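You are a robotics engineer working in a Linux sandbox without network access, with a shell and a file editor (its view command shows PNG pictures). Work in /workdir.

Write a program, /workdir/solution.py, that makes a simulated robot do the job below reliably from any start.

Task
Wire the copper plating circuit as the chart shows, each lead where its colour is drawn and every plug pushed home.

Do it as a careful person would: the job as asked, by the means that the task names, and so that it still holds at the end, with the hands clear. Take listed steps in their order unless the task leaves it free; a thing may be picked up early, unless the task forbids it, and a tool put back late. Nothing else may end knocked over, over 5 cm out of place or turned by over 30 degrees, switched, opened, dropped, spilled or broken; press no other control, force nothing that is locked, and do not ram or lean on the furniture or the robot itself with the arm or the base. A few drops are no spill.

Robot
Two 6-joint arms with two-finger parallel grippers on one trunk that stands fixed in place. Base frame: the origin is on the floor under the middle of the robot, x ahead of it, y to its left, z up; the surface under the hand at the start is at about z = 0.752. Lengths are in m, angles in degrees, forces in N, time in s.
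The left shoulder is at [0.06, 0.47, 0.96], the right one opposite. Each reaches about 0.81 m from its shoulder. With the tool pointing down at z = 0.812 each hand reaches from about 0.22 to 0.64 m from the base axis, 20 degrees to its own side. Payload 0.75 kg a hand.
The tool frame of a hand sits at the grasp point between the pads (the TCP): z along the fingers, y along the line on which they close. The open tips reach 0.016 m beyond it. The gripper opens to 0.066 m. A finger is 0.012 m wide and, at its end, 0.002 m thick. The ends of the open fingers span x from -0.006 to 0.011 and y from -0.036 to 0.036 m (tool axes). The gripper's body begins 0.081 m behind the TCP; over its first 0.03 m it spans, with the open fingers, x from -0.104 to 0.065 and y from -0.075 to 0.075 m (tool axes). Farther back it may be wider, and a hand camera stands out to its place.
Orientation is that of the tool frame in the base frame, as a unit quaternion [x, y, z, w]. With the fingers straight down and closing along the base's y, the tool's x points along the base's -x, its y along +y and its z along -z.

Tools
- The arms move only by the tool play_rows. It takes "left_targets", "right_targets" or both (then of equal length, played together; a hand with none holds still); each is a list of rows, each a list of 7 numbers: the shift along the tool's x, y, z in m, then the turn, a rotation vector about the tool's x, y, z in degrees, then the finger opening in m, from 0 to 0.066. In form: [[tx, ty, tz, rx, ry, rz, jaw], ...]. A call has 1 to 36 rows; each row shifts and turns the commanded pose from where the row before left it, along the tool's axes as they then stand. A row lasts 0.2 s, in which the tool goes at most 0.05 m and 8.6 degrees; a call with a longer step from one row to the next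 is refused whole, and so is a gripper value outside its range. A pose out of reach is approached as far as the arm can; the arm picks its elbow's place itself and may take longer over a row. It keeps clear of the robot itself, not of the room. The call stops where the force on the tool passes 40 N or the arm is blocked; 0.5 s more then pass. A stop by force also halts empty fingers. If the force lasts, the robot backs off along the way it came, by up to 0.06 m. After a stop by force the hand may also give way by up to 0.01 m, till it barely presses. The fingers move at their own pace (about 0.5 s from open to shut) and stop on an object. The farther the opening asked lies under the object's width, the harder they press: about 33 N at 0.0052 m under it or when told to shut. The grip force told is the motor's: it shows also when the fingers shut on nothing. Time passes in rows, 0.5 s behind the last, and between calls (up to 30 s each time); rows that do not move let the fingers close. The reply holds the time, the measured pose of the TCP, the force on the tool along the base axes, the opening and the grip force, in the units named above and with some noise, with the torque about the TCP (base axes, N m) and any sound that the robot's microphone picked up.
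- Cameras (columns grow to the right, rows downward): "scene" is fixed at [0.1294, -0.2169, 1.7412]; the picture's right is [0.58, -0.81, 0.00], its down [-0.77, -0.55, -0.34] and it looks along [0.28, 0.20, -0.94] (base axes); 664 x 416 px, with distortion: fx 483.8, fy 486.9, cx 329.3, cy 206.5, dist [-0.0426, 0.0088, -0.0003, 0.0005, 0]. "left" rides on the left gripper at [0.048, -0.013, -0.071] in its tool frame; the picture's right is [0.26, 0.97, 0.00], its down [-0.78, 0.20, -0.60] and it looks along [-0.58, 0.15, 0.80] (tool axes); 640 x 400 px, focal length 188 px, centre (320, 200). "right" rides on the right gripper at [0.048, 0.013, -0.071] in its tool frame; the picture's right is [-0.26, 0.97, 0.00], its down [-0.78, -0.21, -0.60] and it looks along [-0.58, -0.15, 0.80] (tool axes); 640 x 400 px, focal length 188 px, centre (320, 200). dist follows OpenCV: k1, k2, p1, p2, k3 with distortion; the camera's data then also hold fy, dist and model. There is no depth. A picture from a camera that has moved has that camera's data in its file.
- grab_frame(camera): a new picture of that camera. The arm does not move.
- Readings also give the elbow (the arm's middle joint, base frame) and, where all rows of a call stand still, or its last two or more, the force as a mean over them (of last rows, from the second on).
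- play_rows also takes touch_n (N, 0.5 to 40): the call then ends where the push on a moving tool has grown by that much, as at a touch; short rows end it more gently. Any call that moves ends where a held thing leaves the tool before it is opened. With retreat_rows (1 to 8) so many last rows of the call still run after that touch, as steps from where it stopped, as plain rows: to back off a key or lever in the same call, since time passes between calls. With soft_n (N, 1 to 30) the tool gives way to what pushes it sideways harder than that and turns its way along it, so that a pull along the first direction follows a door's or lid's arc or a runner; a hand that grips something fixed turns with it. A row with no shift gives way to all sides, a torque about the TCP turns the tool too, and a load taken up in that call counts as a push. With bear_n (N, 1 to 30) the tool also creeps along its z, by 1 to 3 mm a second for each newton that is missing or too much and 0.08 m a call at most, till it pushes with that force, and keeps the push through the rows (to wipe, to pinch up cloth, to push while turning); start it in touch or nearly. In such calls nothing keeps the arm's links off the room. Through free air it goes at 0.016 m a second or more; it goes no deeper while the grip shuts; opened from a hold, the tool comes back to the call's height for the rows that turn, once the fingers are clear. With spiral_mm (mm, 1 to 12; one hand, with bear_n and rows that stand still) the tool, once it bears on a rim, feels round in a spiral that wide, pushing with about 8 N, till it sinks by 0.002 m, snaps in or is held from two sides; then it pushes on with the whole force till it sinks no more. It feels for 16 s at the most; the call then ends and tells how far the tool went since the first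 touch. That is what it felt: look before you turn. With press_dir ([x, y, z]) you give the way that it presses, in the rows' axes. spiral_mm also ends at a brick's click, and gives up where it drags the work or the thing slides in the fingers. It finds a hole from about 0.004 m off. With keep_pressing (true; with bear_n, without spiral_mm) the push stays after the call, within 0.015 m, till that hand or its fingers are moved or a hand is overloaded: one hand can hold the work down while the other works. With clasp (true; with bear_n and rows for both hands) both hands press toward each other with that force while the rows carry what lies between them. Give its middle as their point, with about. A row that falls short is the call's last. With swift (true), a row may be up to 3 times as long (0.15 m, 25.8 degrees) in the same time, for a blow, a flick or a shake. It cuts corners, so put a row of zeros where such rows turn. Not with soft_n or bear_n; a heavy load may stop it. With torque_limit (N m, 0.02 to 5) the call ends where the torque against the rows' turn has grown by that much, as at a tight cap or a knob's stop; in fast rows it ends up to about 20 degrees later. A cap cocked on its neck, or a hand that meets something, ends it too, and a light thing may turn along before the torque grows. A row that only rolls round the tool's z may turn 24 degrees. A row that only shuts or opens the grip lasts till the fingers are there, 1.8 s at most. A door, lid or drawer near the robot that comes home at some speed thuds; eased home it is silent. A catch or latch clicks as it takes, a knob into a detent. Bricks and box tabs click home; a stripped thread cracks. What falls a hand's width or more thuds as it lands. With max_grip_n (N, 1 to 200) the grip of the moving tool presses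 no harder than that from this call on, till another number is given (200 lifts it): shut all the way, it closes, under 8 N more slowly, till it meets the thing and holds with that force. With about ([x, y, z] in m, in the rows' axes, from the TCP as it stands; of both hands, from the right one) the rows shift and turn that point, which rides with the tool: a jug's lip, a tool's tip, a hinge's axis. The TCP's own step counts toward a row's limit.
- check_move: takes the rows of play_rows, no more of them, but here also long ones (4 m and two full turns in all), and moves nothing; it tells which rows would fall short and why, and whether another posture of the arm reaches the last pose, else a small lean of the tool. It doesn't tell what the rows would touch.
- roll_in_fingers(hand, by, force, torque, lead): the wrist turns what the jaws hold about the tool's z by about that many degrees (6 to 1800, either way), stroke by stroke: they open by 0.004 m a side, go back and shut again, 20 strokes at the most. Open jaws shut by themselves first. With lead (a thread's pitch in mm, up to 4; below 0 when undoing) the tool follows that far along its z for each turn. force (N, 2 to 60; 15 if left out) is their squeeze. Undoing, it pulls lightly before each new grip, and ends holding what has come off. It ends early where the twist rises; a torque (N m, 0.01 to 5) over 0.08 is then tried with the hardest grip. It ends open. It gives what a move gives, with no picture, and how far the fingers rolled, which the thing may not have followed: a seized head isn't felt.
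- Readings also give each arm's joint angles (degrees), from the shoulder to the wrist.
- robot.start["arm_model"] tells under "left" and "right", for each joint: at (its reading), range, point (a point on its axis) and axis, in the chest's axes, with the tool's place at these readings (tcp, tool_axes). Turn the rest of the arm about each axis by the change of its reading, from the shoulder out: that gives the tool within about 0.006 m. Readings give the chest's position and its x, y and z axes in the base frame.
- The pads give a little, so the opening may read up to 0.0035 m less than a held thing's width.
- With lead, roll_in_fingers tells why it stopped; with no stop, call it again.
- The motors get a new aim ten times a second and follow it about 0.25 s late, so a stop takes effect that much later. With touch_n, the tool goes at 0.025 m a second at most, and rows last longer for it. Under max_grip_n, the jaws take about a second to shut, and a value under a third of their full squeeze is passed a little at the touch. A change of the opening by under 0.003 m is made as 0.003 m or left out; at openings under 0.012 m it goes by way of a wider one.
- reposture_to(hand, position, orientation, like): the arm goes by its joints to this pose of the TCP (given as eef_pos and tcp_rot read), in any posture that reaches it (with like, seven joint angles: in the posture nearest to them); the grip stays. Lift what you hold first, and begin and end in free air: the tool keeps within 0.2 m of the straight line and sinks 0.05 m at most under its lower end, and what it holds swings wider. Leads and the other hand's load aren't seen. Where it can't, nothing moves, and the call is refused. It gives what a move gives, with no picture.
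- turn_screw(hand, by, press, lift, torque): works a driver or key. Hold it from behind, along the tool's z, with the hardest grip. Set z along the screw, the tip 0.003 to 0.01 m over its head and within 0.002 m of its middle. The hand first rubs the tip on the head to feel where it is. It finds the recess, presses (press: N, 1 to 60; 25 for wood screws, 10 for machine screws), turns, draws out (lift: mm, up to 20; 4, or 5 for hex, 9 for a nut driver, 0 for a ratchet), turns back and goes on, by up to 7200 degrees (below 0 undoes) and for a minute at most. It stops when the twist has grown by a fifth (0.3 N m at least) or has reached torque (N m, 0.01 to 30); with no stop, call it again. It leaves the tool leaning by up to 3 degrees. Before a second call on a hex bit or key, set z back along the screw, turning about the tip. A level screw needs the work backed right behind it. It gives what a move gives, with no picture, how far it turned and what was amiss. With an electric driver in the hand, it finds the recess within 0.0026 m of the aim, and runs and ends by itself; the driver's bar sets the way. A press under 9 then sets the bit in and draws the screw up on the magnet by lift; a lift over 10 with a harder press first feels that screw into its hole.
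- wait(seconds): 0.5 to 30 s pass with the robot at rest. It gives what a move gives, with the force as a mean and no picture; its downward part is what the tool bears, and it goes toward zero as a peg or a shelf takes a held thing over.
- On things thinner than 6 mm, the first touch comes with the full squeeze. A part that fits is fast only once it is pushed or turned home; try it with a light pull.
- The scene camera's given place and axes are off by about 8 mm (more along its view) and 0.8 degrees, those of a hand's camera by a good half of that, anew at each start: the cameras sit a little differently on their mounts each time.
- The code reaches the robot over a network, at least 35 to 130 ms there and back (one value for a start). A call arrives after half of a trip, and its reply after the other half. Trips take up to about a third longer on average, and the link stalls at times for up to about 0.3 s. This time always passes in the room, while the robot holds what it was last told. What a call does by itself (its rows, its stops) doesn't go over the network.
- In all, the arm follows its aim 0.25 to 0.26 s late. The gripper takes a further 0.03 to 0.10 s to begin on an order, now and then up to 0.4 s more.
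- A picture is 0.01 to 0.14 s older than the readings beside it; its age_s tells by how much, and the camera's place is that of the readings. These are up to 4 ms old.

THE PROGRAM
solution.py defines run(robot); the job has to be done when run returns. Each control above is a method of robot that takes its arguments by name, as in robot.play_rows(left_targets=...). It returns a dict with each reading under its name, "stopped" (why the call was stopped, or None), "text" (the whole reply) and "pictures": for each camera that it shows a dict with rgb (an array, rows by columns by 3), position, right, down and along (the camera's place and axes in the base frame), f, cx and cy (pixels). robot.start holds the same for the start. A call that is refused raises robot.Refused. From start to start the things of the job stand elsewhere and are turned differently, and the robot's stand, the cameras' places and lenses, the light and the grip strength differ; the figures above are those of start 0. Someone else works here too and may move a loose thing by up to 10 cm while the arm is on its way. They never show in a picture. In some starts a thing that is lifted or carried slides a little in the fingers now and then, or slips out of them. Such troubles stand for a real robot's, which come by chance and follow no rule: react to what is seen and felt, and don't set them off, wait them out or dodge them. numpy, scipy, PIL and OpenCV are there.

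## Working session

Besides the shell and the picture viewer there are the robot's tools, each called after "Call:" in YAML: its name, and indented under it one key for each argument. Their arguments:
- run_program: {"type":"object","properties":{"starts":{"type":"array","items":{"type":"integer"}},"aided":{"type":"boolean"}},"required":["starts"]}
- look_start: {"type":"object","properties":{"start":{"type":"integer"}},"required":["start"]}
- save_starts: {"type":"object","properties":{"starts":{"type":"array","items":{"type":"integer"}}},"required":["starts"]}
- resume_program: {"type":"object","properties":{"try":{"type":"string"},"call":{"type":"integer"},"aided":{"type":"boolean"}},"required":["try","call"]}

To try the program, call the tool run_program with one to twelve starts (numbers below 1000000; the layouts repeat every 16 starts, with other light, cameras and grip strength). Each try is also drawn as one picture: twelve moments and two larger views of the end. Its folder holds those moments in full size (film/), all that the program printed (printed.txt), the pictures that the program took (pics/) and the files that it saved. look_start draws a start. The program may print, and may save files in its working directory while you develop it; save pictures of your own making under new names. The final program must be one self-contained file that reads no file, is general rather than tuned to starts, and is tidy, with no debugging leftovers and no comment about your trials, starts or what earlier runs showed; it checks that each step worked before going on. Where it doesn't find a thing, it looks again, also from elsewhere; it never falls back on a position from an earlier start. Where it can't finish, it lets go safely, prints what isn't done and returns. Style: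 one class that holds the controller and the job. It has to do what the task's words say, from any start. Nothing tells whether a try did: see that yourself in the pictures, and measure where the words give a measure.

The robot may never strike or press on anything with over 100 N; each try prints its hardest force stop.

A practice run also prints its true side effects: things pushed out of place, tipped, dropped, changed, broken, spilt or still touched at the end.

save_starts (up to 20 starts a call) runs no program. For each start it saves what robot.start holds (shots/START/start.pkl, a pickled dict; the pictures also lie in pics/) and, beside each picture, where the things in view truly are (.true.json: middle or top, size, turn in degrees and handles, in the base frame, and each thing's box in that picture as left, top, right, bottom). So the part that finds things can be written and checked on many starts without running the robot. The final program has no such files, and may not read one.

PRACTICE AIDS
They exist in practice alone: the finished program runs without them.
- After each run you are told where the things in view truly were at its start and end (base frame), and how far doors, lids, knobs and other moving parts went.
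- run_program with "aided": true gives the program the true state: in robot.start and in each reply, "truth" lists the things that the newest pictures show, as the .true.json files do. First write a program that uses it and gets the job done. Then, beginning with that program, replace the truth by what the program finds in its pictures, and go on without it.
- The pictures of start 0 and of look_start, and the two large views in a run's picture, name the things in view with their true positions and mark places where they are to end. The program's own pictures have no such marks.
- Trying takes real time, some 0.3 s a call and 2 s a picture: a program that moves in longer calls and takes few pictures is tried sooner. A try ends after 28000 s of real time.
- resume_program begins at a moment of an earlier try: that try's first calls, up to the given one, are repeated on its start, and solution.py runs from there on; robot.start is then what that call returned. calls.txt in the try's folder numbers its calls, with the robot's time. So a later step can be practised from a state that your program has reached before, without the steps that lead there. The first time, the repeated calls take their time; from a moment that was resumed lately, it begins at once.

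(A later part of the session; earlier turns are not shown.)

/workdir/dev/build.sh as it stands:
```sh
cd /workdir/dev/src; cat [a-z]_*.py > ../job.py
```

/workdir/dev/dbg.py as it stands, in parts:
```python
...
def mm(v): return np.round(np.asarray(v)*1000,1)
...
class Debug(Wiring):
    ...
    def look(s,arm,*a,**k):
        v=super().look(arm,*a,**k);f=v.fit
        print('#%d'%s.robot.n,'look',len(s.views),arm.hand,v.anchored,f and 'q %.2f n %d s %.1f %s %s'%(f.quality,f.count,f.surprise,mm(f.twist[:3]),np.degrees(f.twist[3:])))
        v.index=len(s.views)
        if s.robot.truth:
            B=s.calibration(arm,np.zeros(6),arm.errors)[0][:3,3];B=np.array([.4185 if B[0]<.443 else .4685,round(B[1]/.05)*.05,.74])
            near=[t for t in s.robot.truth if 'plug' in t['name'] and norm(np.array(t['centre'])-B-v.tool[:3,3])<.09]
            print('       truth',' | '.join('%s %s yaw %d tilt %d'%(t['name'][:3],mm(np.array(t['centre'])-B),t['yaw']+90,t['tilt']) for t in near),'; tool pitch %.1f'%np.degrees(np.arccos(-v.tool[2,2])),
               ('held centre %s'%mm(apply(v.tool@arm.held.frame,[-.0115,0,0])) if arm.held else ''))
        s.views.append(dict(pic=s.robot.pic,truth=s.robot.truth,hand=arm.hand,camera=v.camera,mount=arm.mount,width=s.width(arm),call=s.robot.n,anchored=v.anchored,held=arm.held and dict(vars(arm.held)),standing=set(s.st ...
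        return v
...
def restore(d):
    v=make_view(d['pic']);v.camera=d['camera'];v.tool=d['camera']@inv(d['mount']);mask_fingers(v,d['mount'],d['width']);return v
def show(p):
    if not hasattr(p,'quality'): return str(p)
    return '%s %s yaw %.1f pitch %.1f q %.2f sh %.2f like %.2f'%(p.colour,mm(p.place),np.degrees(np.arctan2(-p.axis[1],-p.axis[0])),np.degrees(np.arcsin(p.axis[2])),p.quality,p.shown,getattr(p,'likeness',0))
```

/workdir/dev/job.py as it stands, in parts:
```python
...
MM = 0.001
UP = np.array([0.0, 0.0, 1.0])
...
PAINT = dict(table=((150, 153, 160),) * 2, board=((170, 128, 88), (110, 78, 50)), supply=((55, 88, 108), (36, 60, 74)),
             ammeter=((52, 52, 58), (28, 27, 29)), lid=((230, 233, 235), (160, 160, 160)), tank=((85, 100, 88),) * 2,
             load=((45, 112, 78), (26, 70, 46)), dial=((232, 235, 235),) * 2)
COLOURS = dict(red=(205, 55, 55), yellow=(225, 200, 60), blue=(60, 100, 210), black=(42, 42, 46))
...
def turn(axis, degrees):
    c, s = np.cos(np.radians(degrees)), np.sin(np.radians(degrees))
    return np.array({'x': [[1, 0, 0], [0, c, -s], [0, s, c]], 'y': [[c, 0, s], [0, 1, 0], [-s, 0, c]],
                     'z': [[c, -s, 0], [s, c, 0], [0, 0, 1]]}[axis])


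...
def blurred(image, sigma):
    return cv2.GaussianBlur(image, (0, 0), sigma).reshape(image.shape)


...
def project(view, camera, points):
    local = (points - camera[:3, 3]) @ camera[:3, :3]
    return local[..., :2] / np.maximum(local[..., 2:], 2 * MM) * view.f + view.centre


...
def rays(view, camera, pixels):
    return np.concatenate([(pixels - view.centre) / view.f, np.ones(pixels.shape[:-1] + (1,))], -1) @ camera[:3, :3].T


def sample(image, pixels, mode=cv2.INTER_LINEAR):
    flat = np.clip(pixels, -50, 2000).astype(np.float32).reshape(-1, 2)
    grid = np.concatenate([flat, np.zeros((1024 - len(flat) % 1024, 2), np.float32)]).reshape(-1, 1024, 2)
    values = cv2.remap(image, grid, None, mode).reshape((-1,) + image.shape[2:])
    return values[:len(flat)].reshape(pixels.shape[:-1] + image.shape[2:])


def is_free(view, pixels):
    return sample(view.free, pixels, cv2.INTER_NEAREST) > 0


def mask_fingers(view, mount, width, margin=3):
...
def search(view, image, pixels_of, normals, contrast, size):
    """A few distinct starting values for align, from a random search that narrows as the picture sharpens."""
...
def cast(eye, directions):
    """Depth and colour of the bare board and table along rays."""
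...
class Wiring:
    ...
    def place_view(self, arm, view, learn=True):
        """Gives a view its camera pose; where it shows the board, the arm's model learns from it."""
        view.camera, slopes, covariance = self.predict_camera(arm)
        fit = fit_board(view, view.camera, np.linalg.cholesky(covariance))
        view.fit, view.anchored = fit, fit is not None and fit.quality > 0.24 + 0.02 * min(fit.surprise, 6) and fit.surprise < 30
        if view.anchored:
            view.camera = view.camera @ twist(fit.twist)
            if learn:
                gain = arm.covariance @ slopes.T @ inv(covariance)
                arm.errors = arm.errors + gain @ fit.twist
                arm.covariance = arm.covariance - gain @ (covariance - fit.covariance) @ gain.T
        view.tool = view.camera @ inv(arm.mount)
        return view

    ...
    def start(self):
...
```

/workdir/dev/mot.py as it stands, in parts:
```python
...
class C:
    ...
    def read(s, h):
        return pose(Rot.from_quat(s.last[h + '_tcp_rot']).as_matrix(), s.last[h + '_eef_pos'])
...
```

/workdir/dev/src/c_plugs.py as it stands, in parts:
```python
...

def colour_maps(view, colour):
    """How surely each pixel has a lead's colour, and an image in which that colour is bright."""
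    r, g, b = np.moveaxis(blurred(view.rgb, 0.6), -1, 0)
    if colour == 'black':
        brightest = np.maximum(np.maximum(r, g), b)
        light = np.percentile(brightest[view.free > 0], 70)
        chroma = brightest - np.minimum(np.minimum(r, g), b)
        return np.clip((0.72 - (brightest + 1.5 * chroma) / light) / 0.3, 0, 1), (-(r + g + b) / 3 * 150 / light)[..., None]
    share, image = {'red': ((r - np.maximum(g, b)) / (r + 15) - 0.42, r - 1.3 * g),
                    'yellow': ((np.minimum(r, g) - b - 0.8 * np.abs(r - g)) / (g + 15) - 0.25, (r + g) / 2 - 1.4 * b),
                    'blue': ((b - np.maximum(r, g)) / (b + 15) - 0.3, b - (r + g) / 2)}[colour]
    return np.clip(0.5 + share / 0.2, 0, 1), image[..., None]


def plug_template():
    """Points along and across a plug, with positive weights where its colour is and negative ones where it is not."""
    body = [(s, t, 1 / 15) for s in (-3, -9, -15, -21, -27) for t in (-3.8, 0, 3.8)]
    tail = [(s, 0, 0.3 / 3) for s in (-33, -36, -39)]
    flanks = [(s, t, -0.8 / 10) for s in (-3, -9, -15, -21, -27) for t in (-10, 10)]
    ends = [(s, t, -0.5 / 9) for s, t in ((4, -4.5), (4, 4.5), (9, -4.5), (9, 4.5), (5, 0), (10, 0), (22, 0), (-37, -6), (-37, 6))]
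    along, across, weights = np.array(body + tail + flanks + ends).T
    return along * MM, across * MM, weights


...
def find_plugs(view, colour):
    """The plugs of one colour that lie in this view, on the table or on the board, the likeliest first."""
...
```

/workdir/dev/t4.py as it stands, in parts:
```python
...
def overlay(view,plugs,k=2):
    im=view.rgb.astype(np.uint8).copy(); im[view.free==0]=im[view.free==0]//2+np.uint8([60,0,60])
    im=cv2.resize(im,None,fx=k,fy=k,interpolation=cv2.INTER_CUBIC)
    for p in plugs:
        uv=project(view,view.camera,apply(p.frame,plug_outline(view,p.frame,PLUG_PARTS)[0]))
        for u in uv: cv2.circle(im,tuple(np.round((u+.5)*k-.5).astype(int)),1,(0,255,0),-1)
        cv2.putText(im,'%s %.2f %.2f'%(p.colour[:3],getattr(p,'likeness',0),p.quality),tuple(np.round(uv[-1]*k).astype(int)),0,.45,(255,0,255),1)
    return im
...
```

```bash
cd /workdir; cat > dev/ev.py <<'EOF'
import sys,pickle,glob,json,re; sys.path.insert(0,'/workdir/dev')
from dbg import *
LAY=pickle.load(open('/workdir/dev/layouts.pkl','rb'))
def origin(run): return LAY[int(re.search(r'start(\d+)',run).group(1))%16]['B']
def true_plugs(d,B):
    out=[]
    for t in d['truth'] or []:
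        if 'banana plug' in t['name']:
            a=turn('z',t['yaw']+90)@[-1,0,0.]
            out.append(SimpleNamespace(colour=t['name'].split()[0],centre=np.array(t['centre'])-B,axis=a,tilt=t['tilt'],place=np.array(t['centre'])-B+a*.0115))
    return out
def table_colour(view):
    pixels = np.mgrid[:400:4, :640:4][::-1].reshape(2, -1).T.astype(float)
    on_table = (cast(view.camera[:3, 3], rays(view, view.camera, pixels))[1] == PAINT['table'][0]).all(1)
    return np.median(sample(view.rgb, pixels[on_table & is_free(view, pixels)]), 0)
EOF
cat > dev/t19.py <<'EOF'
from ev import *
np.set_printoptions(precision=2)
for run in sorted(glob.glob('/workdir/runs/011*')):
    V=pickle.load(open(run+'/views.pkl','rb'));B=origin(run)
    for i in (0,1,3,4):
        d=V[i];v=restore(d);T=table_colour(v);s=''
        for c in COLOURS:
            vals=[]
            for p in true_plugs(d,B):
                if p.colour==c and p.tilt>80:
                    side=np.cross(p.axis,UP)
                    pts=np.array([p.place+p.axis*a*MM+side*t*MM for a in range(-25,-4,3) for t in(-3,-1.5,0,1.5,3)])
                    px=project(v,v.camera,pts)
                    if is_free(v,px).all(): vals.append(sample(v.rgb,px)/T)
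            if vals:
                vals=np.concatenate(vals)
                s+=' %s %s'%(c,np.median(vals,0))+(' p90 %.2f'%np.percentile(vals.mean(1),90) if c=='black' else '')
        print(run[-3:],i,T.round(),s)
EOF
cd dev; python3 t19.py
```

```text
100 0 [163. 176. 184.]  yellow [1.37 1.23 0.57] black [0.34 0.33 0.33] p90 0.54
100 1 [140. 145. 147.]  red [1.28 0.52 0.51] blue [0.45 0.68 1.25]
100 3 [157. 168. 173.]  yellow [1.38 1.25 0.59] black [0.31 0.31 0.3 ] p90 0.55
100 4 [151. 162. 166.]  yellow [1.46 1.31 0.62] black [0.32 0.33 0.33] p90 0.49
101 0 [164. 155. 153.]  yellow [1.49 1.27 0.46] black [0.29 0.28 0.28] p90 0.53
101 1 [143. 138. 137.]  red [1.36 0.57 0.56] blue [0.44 0.68 1.3 ]
101 3 [146. 138. 136.]  yellow [1.57 1.33 0.43] black [0.47 0.47 0.48] p90 0.52
101 4 [141. 132. 127.]  black [0.29 0.28 0.29] p90 0.47
102 0 [163. 168. 174.]  yellow [1.35 1.18 0.49] black [0.32 0.32 0.32] p90 0.43
102 1 [145. 148. 153.]  red [1.26 0.53 0.51] blue [0.41 0.66 1.22]
102 3 [157. 160. 163.]  black [0.49 0.48 0.5 ] p90 0.52
102 4 [148. 151. 155.]  black [0.4  0.39 0.41] p90 0.50
103 0 [155. 155. 156.]  yellow [1.43 1.23 0.5 ] black [0.52 0.51 0.53] p90 0.54
103 1 [130. 130. 134.]  red [1.31 0.52 0.49] blue [0.54 0.77 1.31]
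103 3 [154. 152. 153.]  black [0.48 0.48 0.49] p90 0.52
103 4 [143. 143. 144.]  yellow [1.56 1.32 0.48] black [0.46 0.45 0.47] p90 0.53
104 0 [145. 151. 153.]  yellow [1.45 1.22 0.49] black [0.31 0.3  0.3 ] p90 0.47
104 1 [119. 124. 126.]  red [1.31 0.58 0.57] blue [0.39 0.62 1.16]
104 3 [143. 148. 148.]  black [0.48 0.49 0.51] p90 0.53
104 4 [137. 141. 139.]  black [0.42 0.43 0.46] p90 0.53
105 0 [139. 155. 155.]  yellow [1.42 1.19 0.43] black [0.46 0.45 0.46] p90 0.49
105 1 [116. 125. 132.]  red [1.28 0.51 0.5 ] blue [0.46 0.7  1.3 ]
105 3 [146. 161. 159.]  yellow [1.46 1.22 0.38] black [0.42 0.42 0.43] p90 0.46
105 4 [143. 159. 159.]  yellow [1.25 1.03 0.29] black [0.33 0.33 0.34] p90 0.45
106 0 [183. 196. 220.]  yellow [1.24 1.09 0.47] black [0.51 0.5  0.52] p90 0.60
106 1 [150. 155. 171.]  red [1.27 0.43 0.4 ] blue [0.45 0.71 1.29]
106 3 [158. 168. 186.]  yellow [1.47 1.33 0.56] black [0.51 0.51 0.53] p90 0.56
106 4 [169. 180. 200.]  black [0.4  0.4  0.41] p90 0.52
107 0 [160. 157. 161.]  yellow [1.46 1.23 0.41] black [0.42 0.42 0.42] p90 0.48
107 1 [120. 120. 125.]  red [1.37 0.53 0.51] blue [0.4  0.68 1.28]
107 3 [135. 130. 133.]  black [0.53 0.53 0.55] p90 0.56
107 4 [134. 132. 135.]  black [0.38 0.37 0.37] p90 0.45
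108 0 [210. 214. 216.]  yellow [1.2  1.13 0.52] black [0.27 0.26 0.26] p90 0.61
108 1 [130. 135. 136.]  red [1.16 0.38 0.36] blue [0.43 0.7  1.31]
108 3 [174. 176. 176.]  yellow [1.37 1.27 0.59] black [0.37 0.37 0.37] p90 0.49
108 4 [170. 172. 170.]  yellow [1.44 1.32 0.58] black [0.24 0.25 0.25] p90 0.40
109 0 [142. 145. 149.]  yellow [1.46 1.22 0.42] black [0.45 0.44 0.46] p90 0.50
109 1 [130. 135. 142.]  red [1.35 0.48 0.46] blue [0.42 0.68 1.28]
109 3 [125. 126. 128.]  yellow [1.5  1.27 0.4 ] black [0.47 0.48 0.51] p90 0.52
109 4 [151. 154. 158.]  black [0.35 0.35 0.36] p90 0.44
```

```bash
cd /workdir/dev; python3 - <<'EOF'
import re
s=open('src/c_plugs.py').read()
old=s[s.index('def colour_maps'):s.index('def plug_template')]
new='''def table_colour(view):
    pixels = np.mgrid[:400:5, :640:5][::-1].reshape(2, -1).T.astype(float)
    pixels = pixels[is_free(view, pixels)]
    eye, directions = view.camera[:3, 3], rays(view, view.camera, pixels)
    depth, colour = cast(eye, directions)
    x, y, _ = (eye + directions * depth[:, None]).T
    bare = (colour == PAINT['table'][0]).all(1) & (np.abs(x) < 0.22) & (np.abs(y) < 0.42)
    if bare.sum() < 150:
        return np.full(3, np.percentile(sample(view.rgb, pixels).mean(1), 75))
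    return np.percentile(sample(view.rgb, pixels[bare]), 60, axis=0)


def colour_maps(view, colour):
    """How surely each pixel has a lead's colour, and an image in which that colour is bright."""
    r, g, b = np.moveaxis(blurred(view.rgb, 0.6) / view.light, -1, 0)
    if colour == 'black':
        brightest = np.maximum(np.maximum(r, g), b)
        chroma = brightest - np.minimum(np.minimum(r, g), b)
        share, image = 0.66 - brightest - 2 * np.maximum(chroma - 0.05, 0), -(r + g + b) / 3
    else:
        share, image = {'red': ((r - np.maximum(g, b)) / (r + 0.1) - 0.4, r - 1.3 * g),
                        'yellow': ((np.minimum(r, g) - b - 0.8 * np.abs(r - g)) / (g + 0.1) - 0.2, (r + g) / 2 - 1.4 * b),
                        'blue': ((b - np.maximum(r, g)) / (b + 0.1) - 0.28, b - (r + g) / 2)}[colour]
    return np.clip(0.5 + share / 0.2, 0, 1).astype(np.float32), (150 * image[..., None]).astype(np.float32)


'''
s=s.replace(old,new)
open('src/c_plugs.py','w').write(s)
s=open('src/e_job.py').read()
s=s.replace("view.tool = view.camera @ inv(arm.mount)\n","view.light = table_colour(view)\n")
open('src/e_job.py','w').write(s)
s=open('dbg.py').read()
s=s.replace("mask_fingers(v,d['mount'],d['width']);return v","mask_fingers(v,d['mount'],d['width']);v.light=table_colour(v);return v")
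s=s.replace("v.index=len(s.views)","v.index=len(s.views);v.tool=v.camera@inv(arm.mount)")
open('dbg.py','w').write(s)
EOF
grep -n "view.tool\|\.tool\b" src/*.py | grep -v "self.tool" ; sh build.sh
cat > t20.py <<'EOF'
from ev import *
import job
from t4 import overlay
np.set_printoptions(precision=1)
runs=sorted(sum((glob.glob('/workdir/runs/'+p) for p in sys.argv[1].split(',')),[]))
cols=sys.argv[2].split(',')
old=job.fit_lying
def lenient(*a):
    p=old(*a);p.was=p.sure;p.sure=True;return p
job.fit_lying=lenient
T=[];F=[];M=[]
for run in runs:
    V=pickle.load(open(run+'/views.pkl','rb'));B=origin(run)
    for i,d in enumerate(V):
        if d['held'] or d['width']<.03: continue
        v=restore(d);tp=true_plugs(d,B)
        for c in cols:
            found=find_plugs(v,c);lying=[p for p in tp if p.colour==c and p.tilt>60]
            got=set()
            for p in found:
                m=[k for k,t in enumerate(lying) if norm((t.place-p.place)[:2])<.009 and t.axis@p.axis>.9]
                rec=(run[-12:],i,show(p),p.was,getattr(p,'pin',0))
                if m: got.add(m[0]);T.append(rec+(mm(p.place-lying[m[0]].place),np.degrees(np.cross(lying[m[0]].axis,p.axis)[2]).round(1)))
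                else: F.append(rec)
            for k,t in enumerate(lying):
                px=project(v,v.camera,np.array([t.place+t.axis*a for a in(.015,0,-.015,-.03,-.04)]))
                if k not in got and is_free(v,px).all() and norm(t.place-v.camera[:3,3])<.36: M.append((run[-12:],i,c,mm(t.place),t.tilt,px[2].round()))
print('true',len(T),'sure',sum(r[3] for r in T))
for r in T:
    if not r[3] or len(sys.argv)>3: print('  T',*r)
print('false',len(F),'sure',sum(r[3] for r in F))
for r in F:
    if r[3]: print('  F',*r)
print('missed',len(M))
for r in M: print('  M',*r)
pickle.dump((T,F,M),open('/tmp/tfm.pkl','wb'))
EOF
time python3 t20.py '011*' black
```

```text
true 44 sure 41
  T 011_start104 4 black [ -36.8 -330.     6.2] yaw 10.6 pitch -0.0 q 0.13 sh 1.00 like 0.88 False 0 [-2.3 -2.  -0.8] 16.4
  T 011_start107 16 black [ -75.7 -246.5    6.4] yaw 25.2 pitch -0.4 q 0.38 sh 1.00 like 1.08 False 0 [-2.4  3.  -0.6] -8.8
  T 011_start109 16 black [ -77.7 -265.2    6.5] yaw 39.7 pitch -0.0 q 0.39 sh 1.00 like 1.03 False 0 [-2.2  7.1 -0.5] -10.2
false 316 sure 52
  F 011_start100 2 black [ -39.3 -141.4   35.8] yaw -179.8 pitch 0.1 q 0.44 sh 1.00 like 0.98 True 0
  F 011_start100 2 black [-107.9 -141.8   36.9] yaw -0.2 pitch 0.0 q 0.44 sh 1.00 like 0.91 True 0
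  F 011_start100 4 black [-168.9 -488.2    5.9] yaw 22.6 pitch -0.1 q 0.44 sh 1.00 like 0.96 True 0
  F 011_start100 10 black [-107.6 -141.7   36.4] yaw -0.4 pitch 0.0 q 0.45 sh 1.00 like 0.94 True 0
  F 011_start100 10 black [  -8.4 -293.5    6.4] yaw 89.2 pitch 0.0 q 0.69 sh 1.00 like 1.05 True 0
  F 011_start100 11 black [  -7.7 -293.5    6.2] yaw 90.5 pitch -0.0 q 0.64 sh 1.00 like 1.13 True 0
  F 011_start100 12 black [  -9.6 -292.     7. ] yaw 83.5 pitch 0.3 q 0.50 sh 0.90 like 0.94 True 0
  F 011_start100 13 black [ 126.5 -131.    64.3] yaw -176.5 pitch 0.2 q 0.49 sh 1.00 like 1.12 True 0
  F 011_start100 13 black [127.2 -33.4  64.3] yaw 178.4 pitch 0.1 q 0.45 sh 1.00 like 1.09 True 0
  F 011_start100 13 black [-92.3  99.1  83.8] yaw 93.8 pitch 0.0 q 0.42 sh 0.76 like 1.05 True 0
  F 011_start100 13 black [  24.2 -135.1   44.1] yaw 95.2 pitch -0.2 q 0.42 sh 1.00 like 0.95 True 0
  F 011_start101 4 black [-124.9 -529.7    6.5] yaw 90.6 pitch 0.1 q 0.47 sh 0.68 like 0.90 True 0
  F 011_start101 13 black [ -39.9 -141.1   35.8] yaw -179.6 pitch 0.0 q 0.44 sh 1.00 like 0.83 True 0
  F 011_start101 16 black [124.8 -33.1  64.2] yaw 178.8 pitch 0.1 q 0.42 sh 1.00 like 1.07 True 0
  F 011_start101 16 black [ 125.6 -130.8   64.6] yaw -177.5 pitch 0.1 q 0.49 sh 1.00 like 1.10 True 0
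  F 011_start101 16 black [-93.4 100.   83.9] yaw 91.7 pitch -0.0 q 0.46 sh 0.76 like 1.00 True 0
  F 011_start102 0 black [ -40.5 -141.    35. ] yaw 179.9 pitch -0.0 q 0.42 sh 1.00 like 0.85 True 0
  F 011_start102 2 black [ -40.3 -141.4   35.8] yaw -180.0 pitch -0.0 q 0.43 sh 1.00 like 0.83 True 0
  F 011_start102 10 black [ -40.2 -141.6   36.5] yaw -179.7 pitch -0.0 q 0.43 sh 1.00 like 0.88 True 0
  F 011_start102 10 black [-108.4 -141.1   35.6] yaw -0.5 pitch 0.0 q 0.41 sh 1.00 like 0.82 True 0
  F 011_start102 12 black [ -67.1 -690.8    6.7] yaw 93.0 pitch 0.0 q 0.42 sh 1.00 like 1.03 True 0
  F 011_start102 13 black [-91.5 100.4  83.7] yaw 97.8 pitch -0.1 q 0.48 sh 1.00 like 1.24 True 0
  F 011_start102 13 black [124.9 -33.1  64.2] yaw 178.4 pitch 0.1 q 0.47 sh 1.00 like 1.07 True 0
  F 011_start102 13 black [ 123.7 -130.9   64.3] yaw -174.5 pitch 0.2 q 0.46 sh 1.00 like 1.01 True 0
  F 011_start103 16 black [ 126.4 -130.8   64.5] yaw -177.0 pitch 0.1 q 0.46 sh 1.00 like 1.16 True 0
  F 011_start103 16 black [123.9 -32.8  64.3] yaw 179.7 pitch 0.0 q 0.42 sh 1.00 like 1.05 True 0
  F 011_start104 2 black [ -40.  -141.9   37.2] yaw -179.8 pitch 0.0 q 0.41 sh 1.00 like 0.94 True 0
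  F 011_start104 2 black [-108.3 -141.6   36.8] yaw -0.5 pitch 0.1 q 0.41 sh 1.00 like 0.86 True 0
  F 011_start104 4 black [ -54.2 -533.4    6.6] yaw -70.9 pitch -0.1 q 0.40 sh 1.00 like 1.13 True 0
  F 011_start104 13 black [-93.3 100.4  83.8] yaw 90.3 pitch -0.1 q 0.40 sh 1.00 like 1.14 True 0
  F 011_start104 13 black [126.2 -34.2  64.4] yaw 177.5 pitch 0.1 q 0.41 sh 1.00 like 1.14 True 0
  F 011_start104 13 black [ 126.5 -131.3   64.5] yaw -178.0 pitch 0.1 q 0.41 sh 1.00 like 1.09 True 0
  F 011_start105 1 black [-135.6  169.8    6.5] yaw 0.2 pitch 0.0 q 0.45 sh 1.00 like 0.88 True 0
  F 011_start105 13 black [-48.7  21.6  41.5] yaw -180.0 pitch 0.0 q 0.50 sh 1.00 like 1.20 True 0
  F 011_start105 13 black [-106.5   21.4   42. ] yaw 0.1 pitch -0.0 q 0.52 sh 1.00 like 1.14 True 0
  F 011_start105 13 black [-93.  100.1  83.7] yaw 87.6 pitch -0.1 q 0.41 sh 1.00 like 1.03 True 0
  F 011_start106 4 black [-121.1 -530.7    7. ] yaw -115.5 pitch -0.3 q 0.45 sh 0.88 like 1.04 True 0
  F 011_start106 14 black [ 272.2 -456.5    6.6] yaw -19.9 pitch -0.0 q 0.44 sh 1.00 like 0.87 True 0
  F 011_start106 16 black [ 126.4 -131.2   64.3] yaw -177.7 pitch 0.1 q 0.55 sh 1.00 like 1.11 True 0
  F 011_start106 16 black [125.7 -34.   64.4] yaw 175.6 pitch -0.0 q 0.42 sh 1.00 like 1.02 True 0
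  F 011_start106 16 black [ 116.7 -136.5   64.7] yaw 77.6 pitch 0.2 q 0.49 sh 1.00 like 0.93 True 0
  F 011_start107 1 black [-139.5  169.8    6.4] yaw 0.1 pitch 0.0 q 0.42 sh 1.00 like 0.98 True 0
  F 011_start107 16 black [ 125.8 -131.    64.5] yaw -177.0 pitch 0.2 q 0.50 sh 1.00 like 1.15 True 0
  F 011_start107 16 black [-92.4  99.6  83.9] yaw 94.7 pitch 0.1 q 0.46 sh 0.81 like 1.18 True 0
  F 011_start107 16 black [124.6 -32.9  64.3] yaw 180.0 pitch 0.0 q 0.42 sh 1.00 like 1.08 True 0
  F 011_start108 3 black [  84.  -207.2    6.7] yaw 11.6 pitch -0.2 q 0.41 sh 0.62 like 0.88 True 0
  F 011_start108 13 black [   8.6 -267.9    6.6] yaw 73.0 pitch 0.1 q 0.71 sh 1.00 like 1.16 True 0
  F 011_start108 14 black [   9.3 -266.9    6.4] yaw 73.3 pitch -0.1 q 0.68 sh 1.00 like 1.20 True 0
  F 011_start108 16 black [-91.8 100.4  83.8] yaw 97.0 pitch -0.2 q 0.42 sh 1.00 like 1.23 True 0
  F 011_start108 16 black [ 126.2 -130.8   64.5] yaw -177.3 pitch 0.2 q 0.52 sh 1.00 like 1.10 True 0
  F 011_start108 16 black [124.4 -32.8  64.1] yaw 178.8 pitch 0.1 q 0.49 sh 1.00 like 1.03 True 0
  F 011_start109 13 black [ -39.6 -140.6   34.1] yaw -179.6 pitch 0.1 q 0.41 sh 1.00 like 0.83 True 0
missed 35
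  M 011_start100 0 black [ -39.  -320.7    7. ] 90 [280. 166.]
  M 011_start100 2 black [ -39.  -320.7    7. ] 90 [279. 166.]
  M 011_start100 10 black [   3.1 -282.8    9. ] 80 [314. 169.]
  M 011_start100 11 black [   3.1 -282.8    9. ] 80 [330.  79.]
  M 011_start100 12 black [   3.1 -282.8    9. ] 80 [391. 219.]
  M 011_start101 0 black [ -69.7 -296.6    7. ] 90 [287. 144.]
  M 011_start101 0 black [ -90.7 -335.6    7. ] 90 [254. 135.]
  M 011_start101 2 black [ -69.7 -296.6    7. ] 90 [290. 142.]
  M 011_start101 2 black [ -90.7 -335.6    7. ] 90 [256. 133.]
  M 011_start101 4 black [ -69.7 -296.6    7. ] 90 [327. 179.]
  M 011_start102 0 black [  11.6 -274.6    7. ] 90 [323. 201.]
  M 011_start102 0 black [  -3.4 -316.6    7. ] 90 [291. 197.]
  M 011_start102 2 black [  11.6 -274.6    7. ] 90 [319. 198.]
  M 011_start102 2 black [  -3.4 -316.6    7. ] 90 [288. 195.]
  M 011_start104 0 black [ -34.5 -328.     7. ] 90 [278. 175.]
  M 011_start104 2 black [ -34.5 -328.     7. ] 90 [277. 175.]
  M 011_start105 3 black [-115.7 -278.9    7. ] 90 [329. 185.]
  M 011_start105 4 black [-115.7 -278.9    7. ] 90 [322. 181.]
  M 011_start106 0 black [-139.4 -329.2    7. ] 90 [258.  94.]
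  M 011_start106 2 black [-139.4 -329.2    7. ] 90 [255.  92.]
  M 011_start106 16 black [ -60.6 -246.1    7. ] 87 [234. 150.]
  M 011_start107 0 black [-161.3 -221.8    7. ] 90 [336.  38.]
  M 011_start107 0 black [-162.3 -265.8    7. ] 90 [297.  50.]
  M 011_start107 2 black [-161.3 -221.8    7. ] 90 [338.  37.]
  M 011_start107 2 black [-162.3 -265.8    7. ] 90 [299.  49.]
  M 011_start107 4 black [-161.3 -221.8    7. ] 90 [328. 175.]
  M 011_start108 0 black [ -47.7 -318.     7. ] 90 [279. 166.]
  M 011_start108 2 black [ -47.7 -318.     7. ] 90 [280. 164.]
  M 011_start108 3 black [ -47.7 -318.     7. ] 90 [327. 176.]
  M 011_start108 4 black [ -47.7 -318.     7. ] 90 [326. 174.]
  M 011_start108 13 black [  23.5 -257.6    8. ] 84 [339. 184.]
  M 011_start108 14 black [  23.5 -257.6    8. ] 84 [357.  98.]
  M 011_start109 0 black [-118.5 -223.5    7. ] 90 [343.  85.]
  M 011_start109 0 black [-122.5 -267.5    7. ] 90 [306.  93.]
  M 011_start109 2 black [-122.5 -267.5    7. ] 90 [302.  89.]
real	0m10.791s
user	0m10.612s
sys	0m0.546s
```

```bash
cd /workdir/dev; cat > t21.py <<'EOF'
from ev import *
import job
from t4 import overlay
old=job.fit_lying
def lenient(*a):
    p=old(*a);p.was=p.sure;p.sure=True;return p
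job.fit_lying=lenient
ims=[];c=sys.argv[1]
for run,i in eval(sys.argv[2]):
    run=glob.glob('/workdir/runs/'+run)[0];d=pickle.load(open(run+'/views.pkl','rb'))[i];v=restore(d);ps=find_plugs(v,c)
    for p in ps: print(run[-8:],i,show(p))
    a=overlay(v,ps)[:560,200:1100];m=cv2.resize(np.repeat((colour_maps(v,c)[0]*255*(v.free>0))[...,None],3,2).astype(np.uint8),None,fx=2,fy=2)[:560,200:1100]
    ims.append(np.hstack([a,m]))
cv2.imwrite('../view/a.png',np.vstack(ims)[:,:,::-1])
EOF
python3 t21.py black "[('011*101',0),('011*107',4),('011*108',13)]"
```

```text
start101 0 black [-42.9  17.5  32.4] yaw -178.8 pitch -0.3 q 0.20 sh 0.79 like 1.06
start101 0 black [25.7 -4.2 35.7] yaw 90.7 pitch -0.2 q 0.33 sh 0.63 like 0.94
start101 0 black [  22.  -570.5    6.9] yaw -166.9 pitch -0.1 q 0.08 sh 1.00 like 0.94
start101 0 black [ -39.1 -140.2   36.6] yaw -170.6 pitch -0.0 q 0.22 sh 1.00 like 1.00
start107 4 black [-148.2 -459.4    6.9] yaw 53.1 pitch 0.1 q 0.18 sh 1.00 like 0.94
start107 4 black [-211.3 -105.1    6.2] yaw -89.9 pitch 0.2 q 0.35 sh 0.83 like 0.85
start107 4 black [-111.2 -218.2    6.3] yaw -7.2 pitch 0.0 q 0.15 sh 1.00 like 0.78
start107 4 black [-102.8 -452.7    6. ] yaw 125.5 pitch -0.1 q 0.26 sh 0.68 like 0.82
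start108 13 black [   8.6 -267.9    6.6] yaw 73.0 pitch 0.1 q 0.71 sh 1.00 like 1.16
start108 13 black [  -9.6 -461.     6.6] yaw 119.6 pitch 0.0 q 0.31 sh 1.00 like 1.08
start108 13 black [ -55.7 -598.4    6.3] yaw 33.5 pitch 0.1 q 0.26 sh 1.00 like 0.88
start108 13 black [-124.4 -410.9    6.8] yaw 0.4 pitch 0.0 q 0.30 sh 1.00 like 0.84
```

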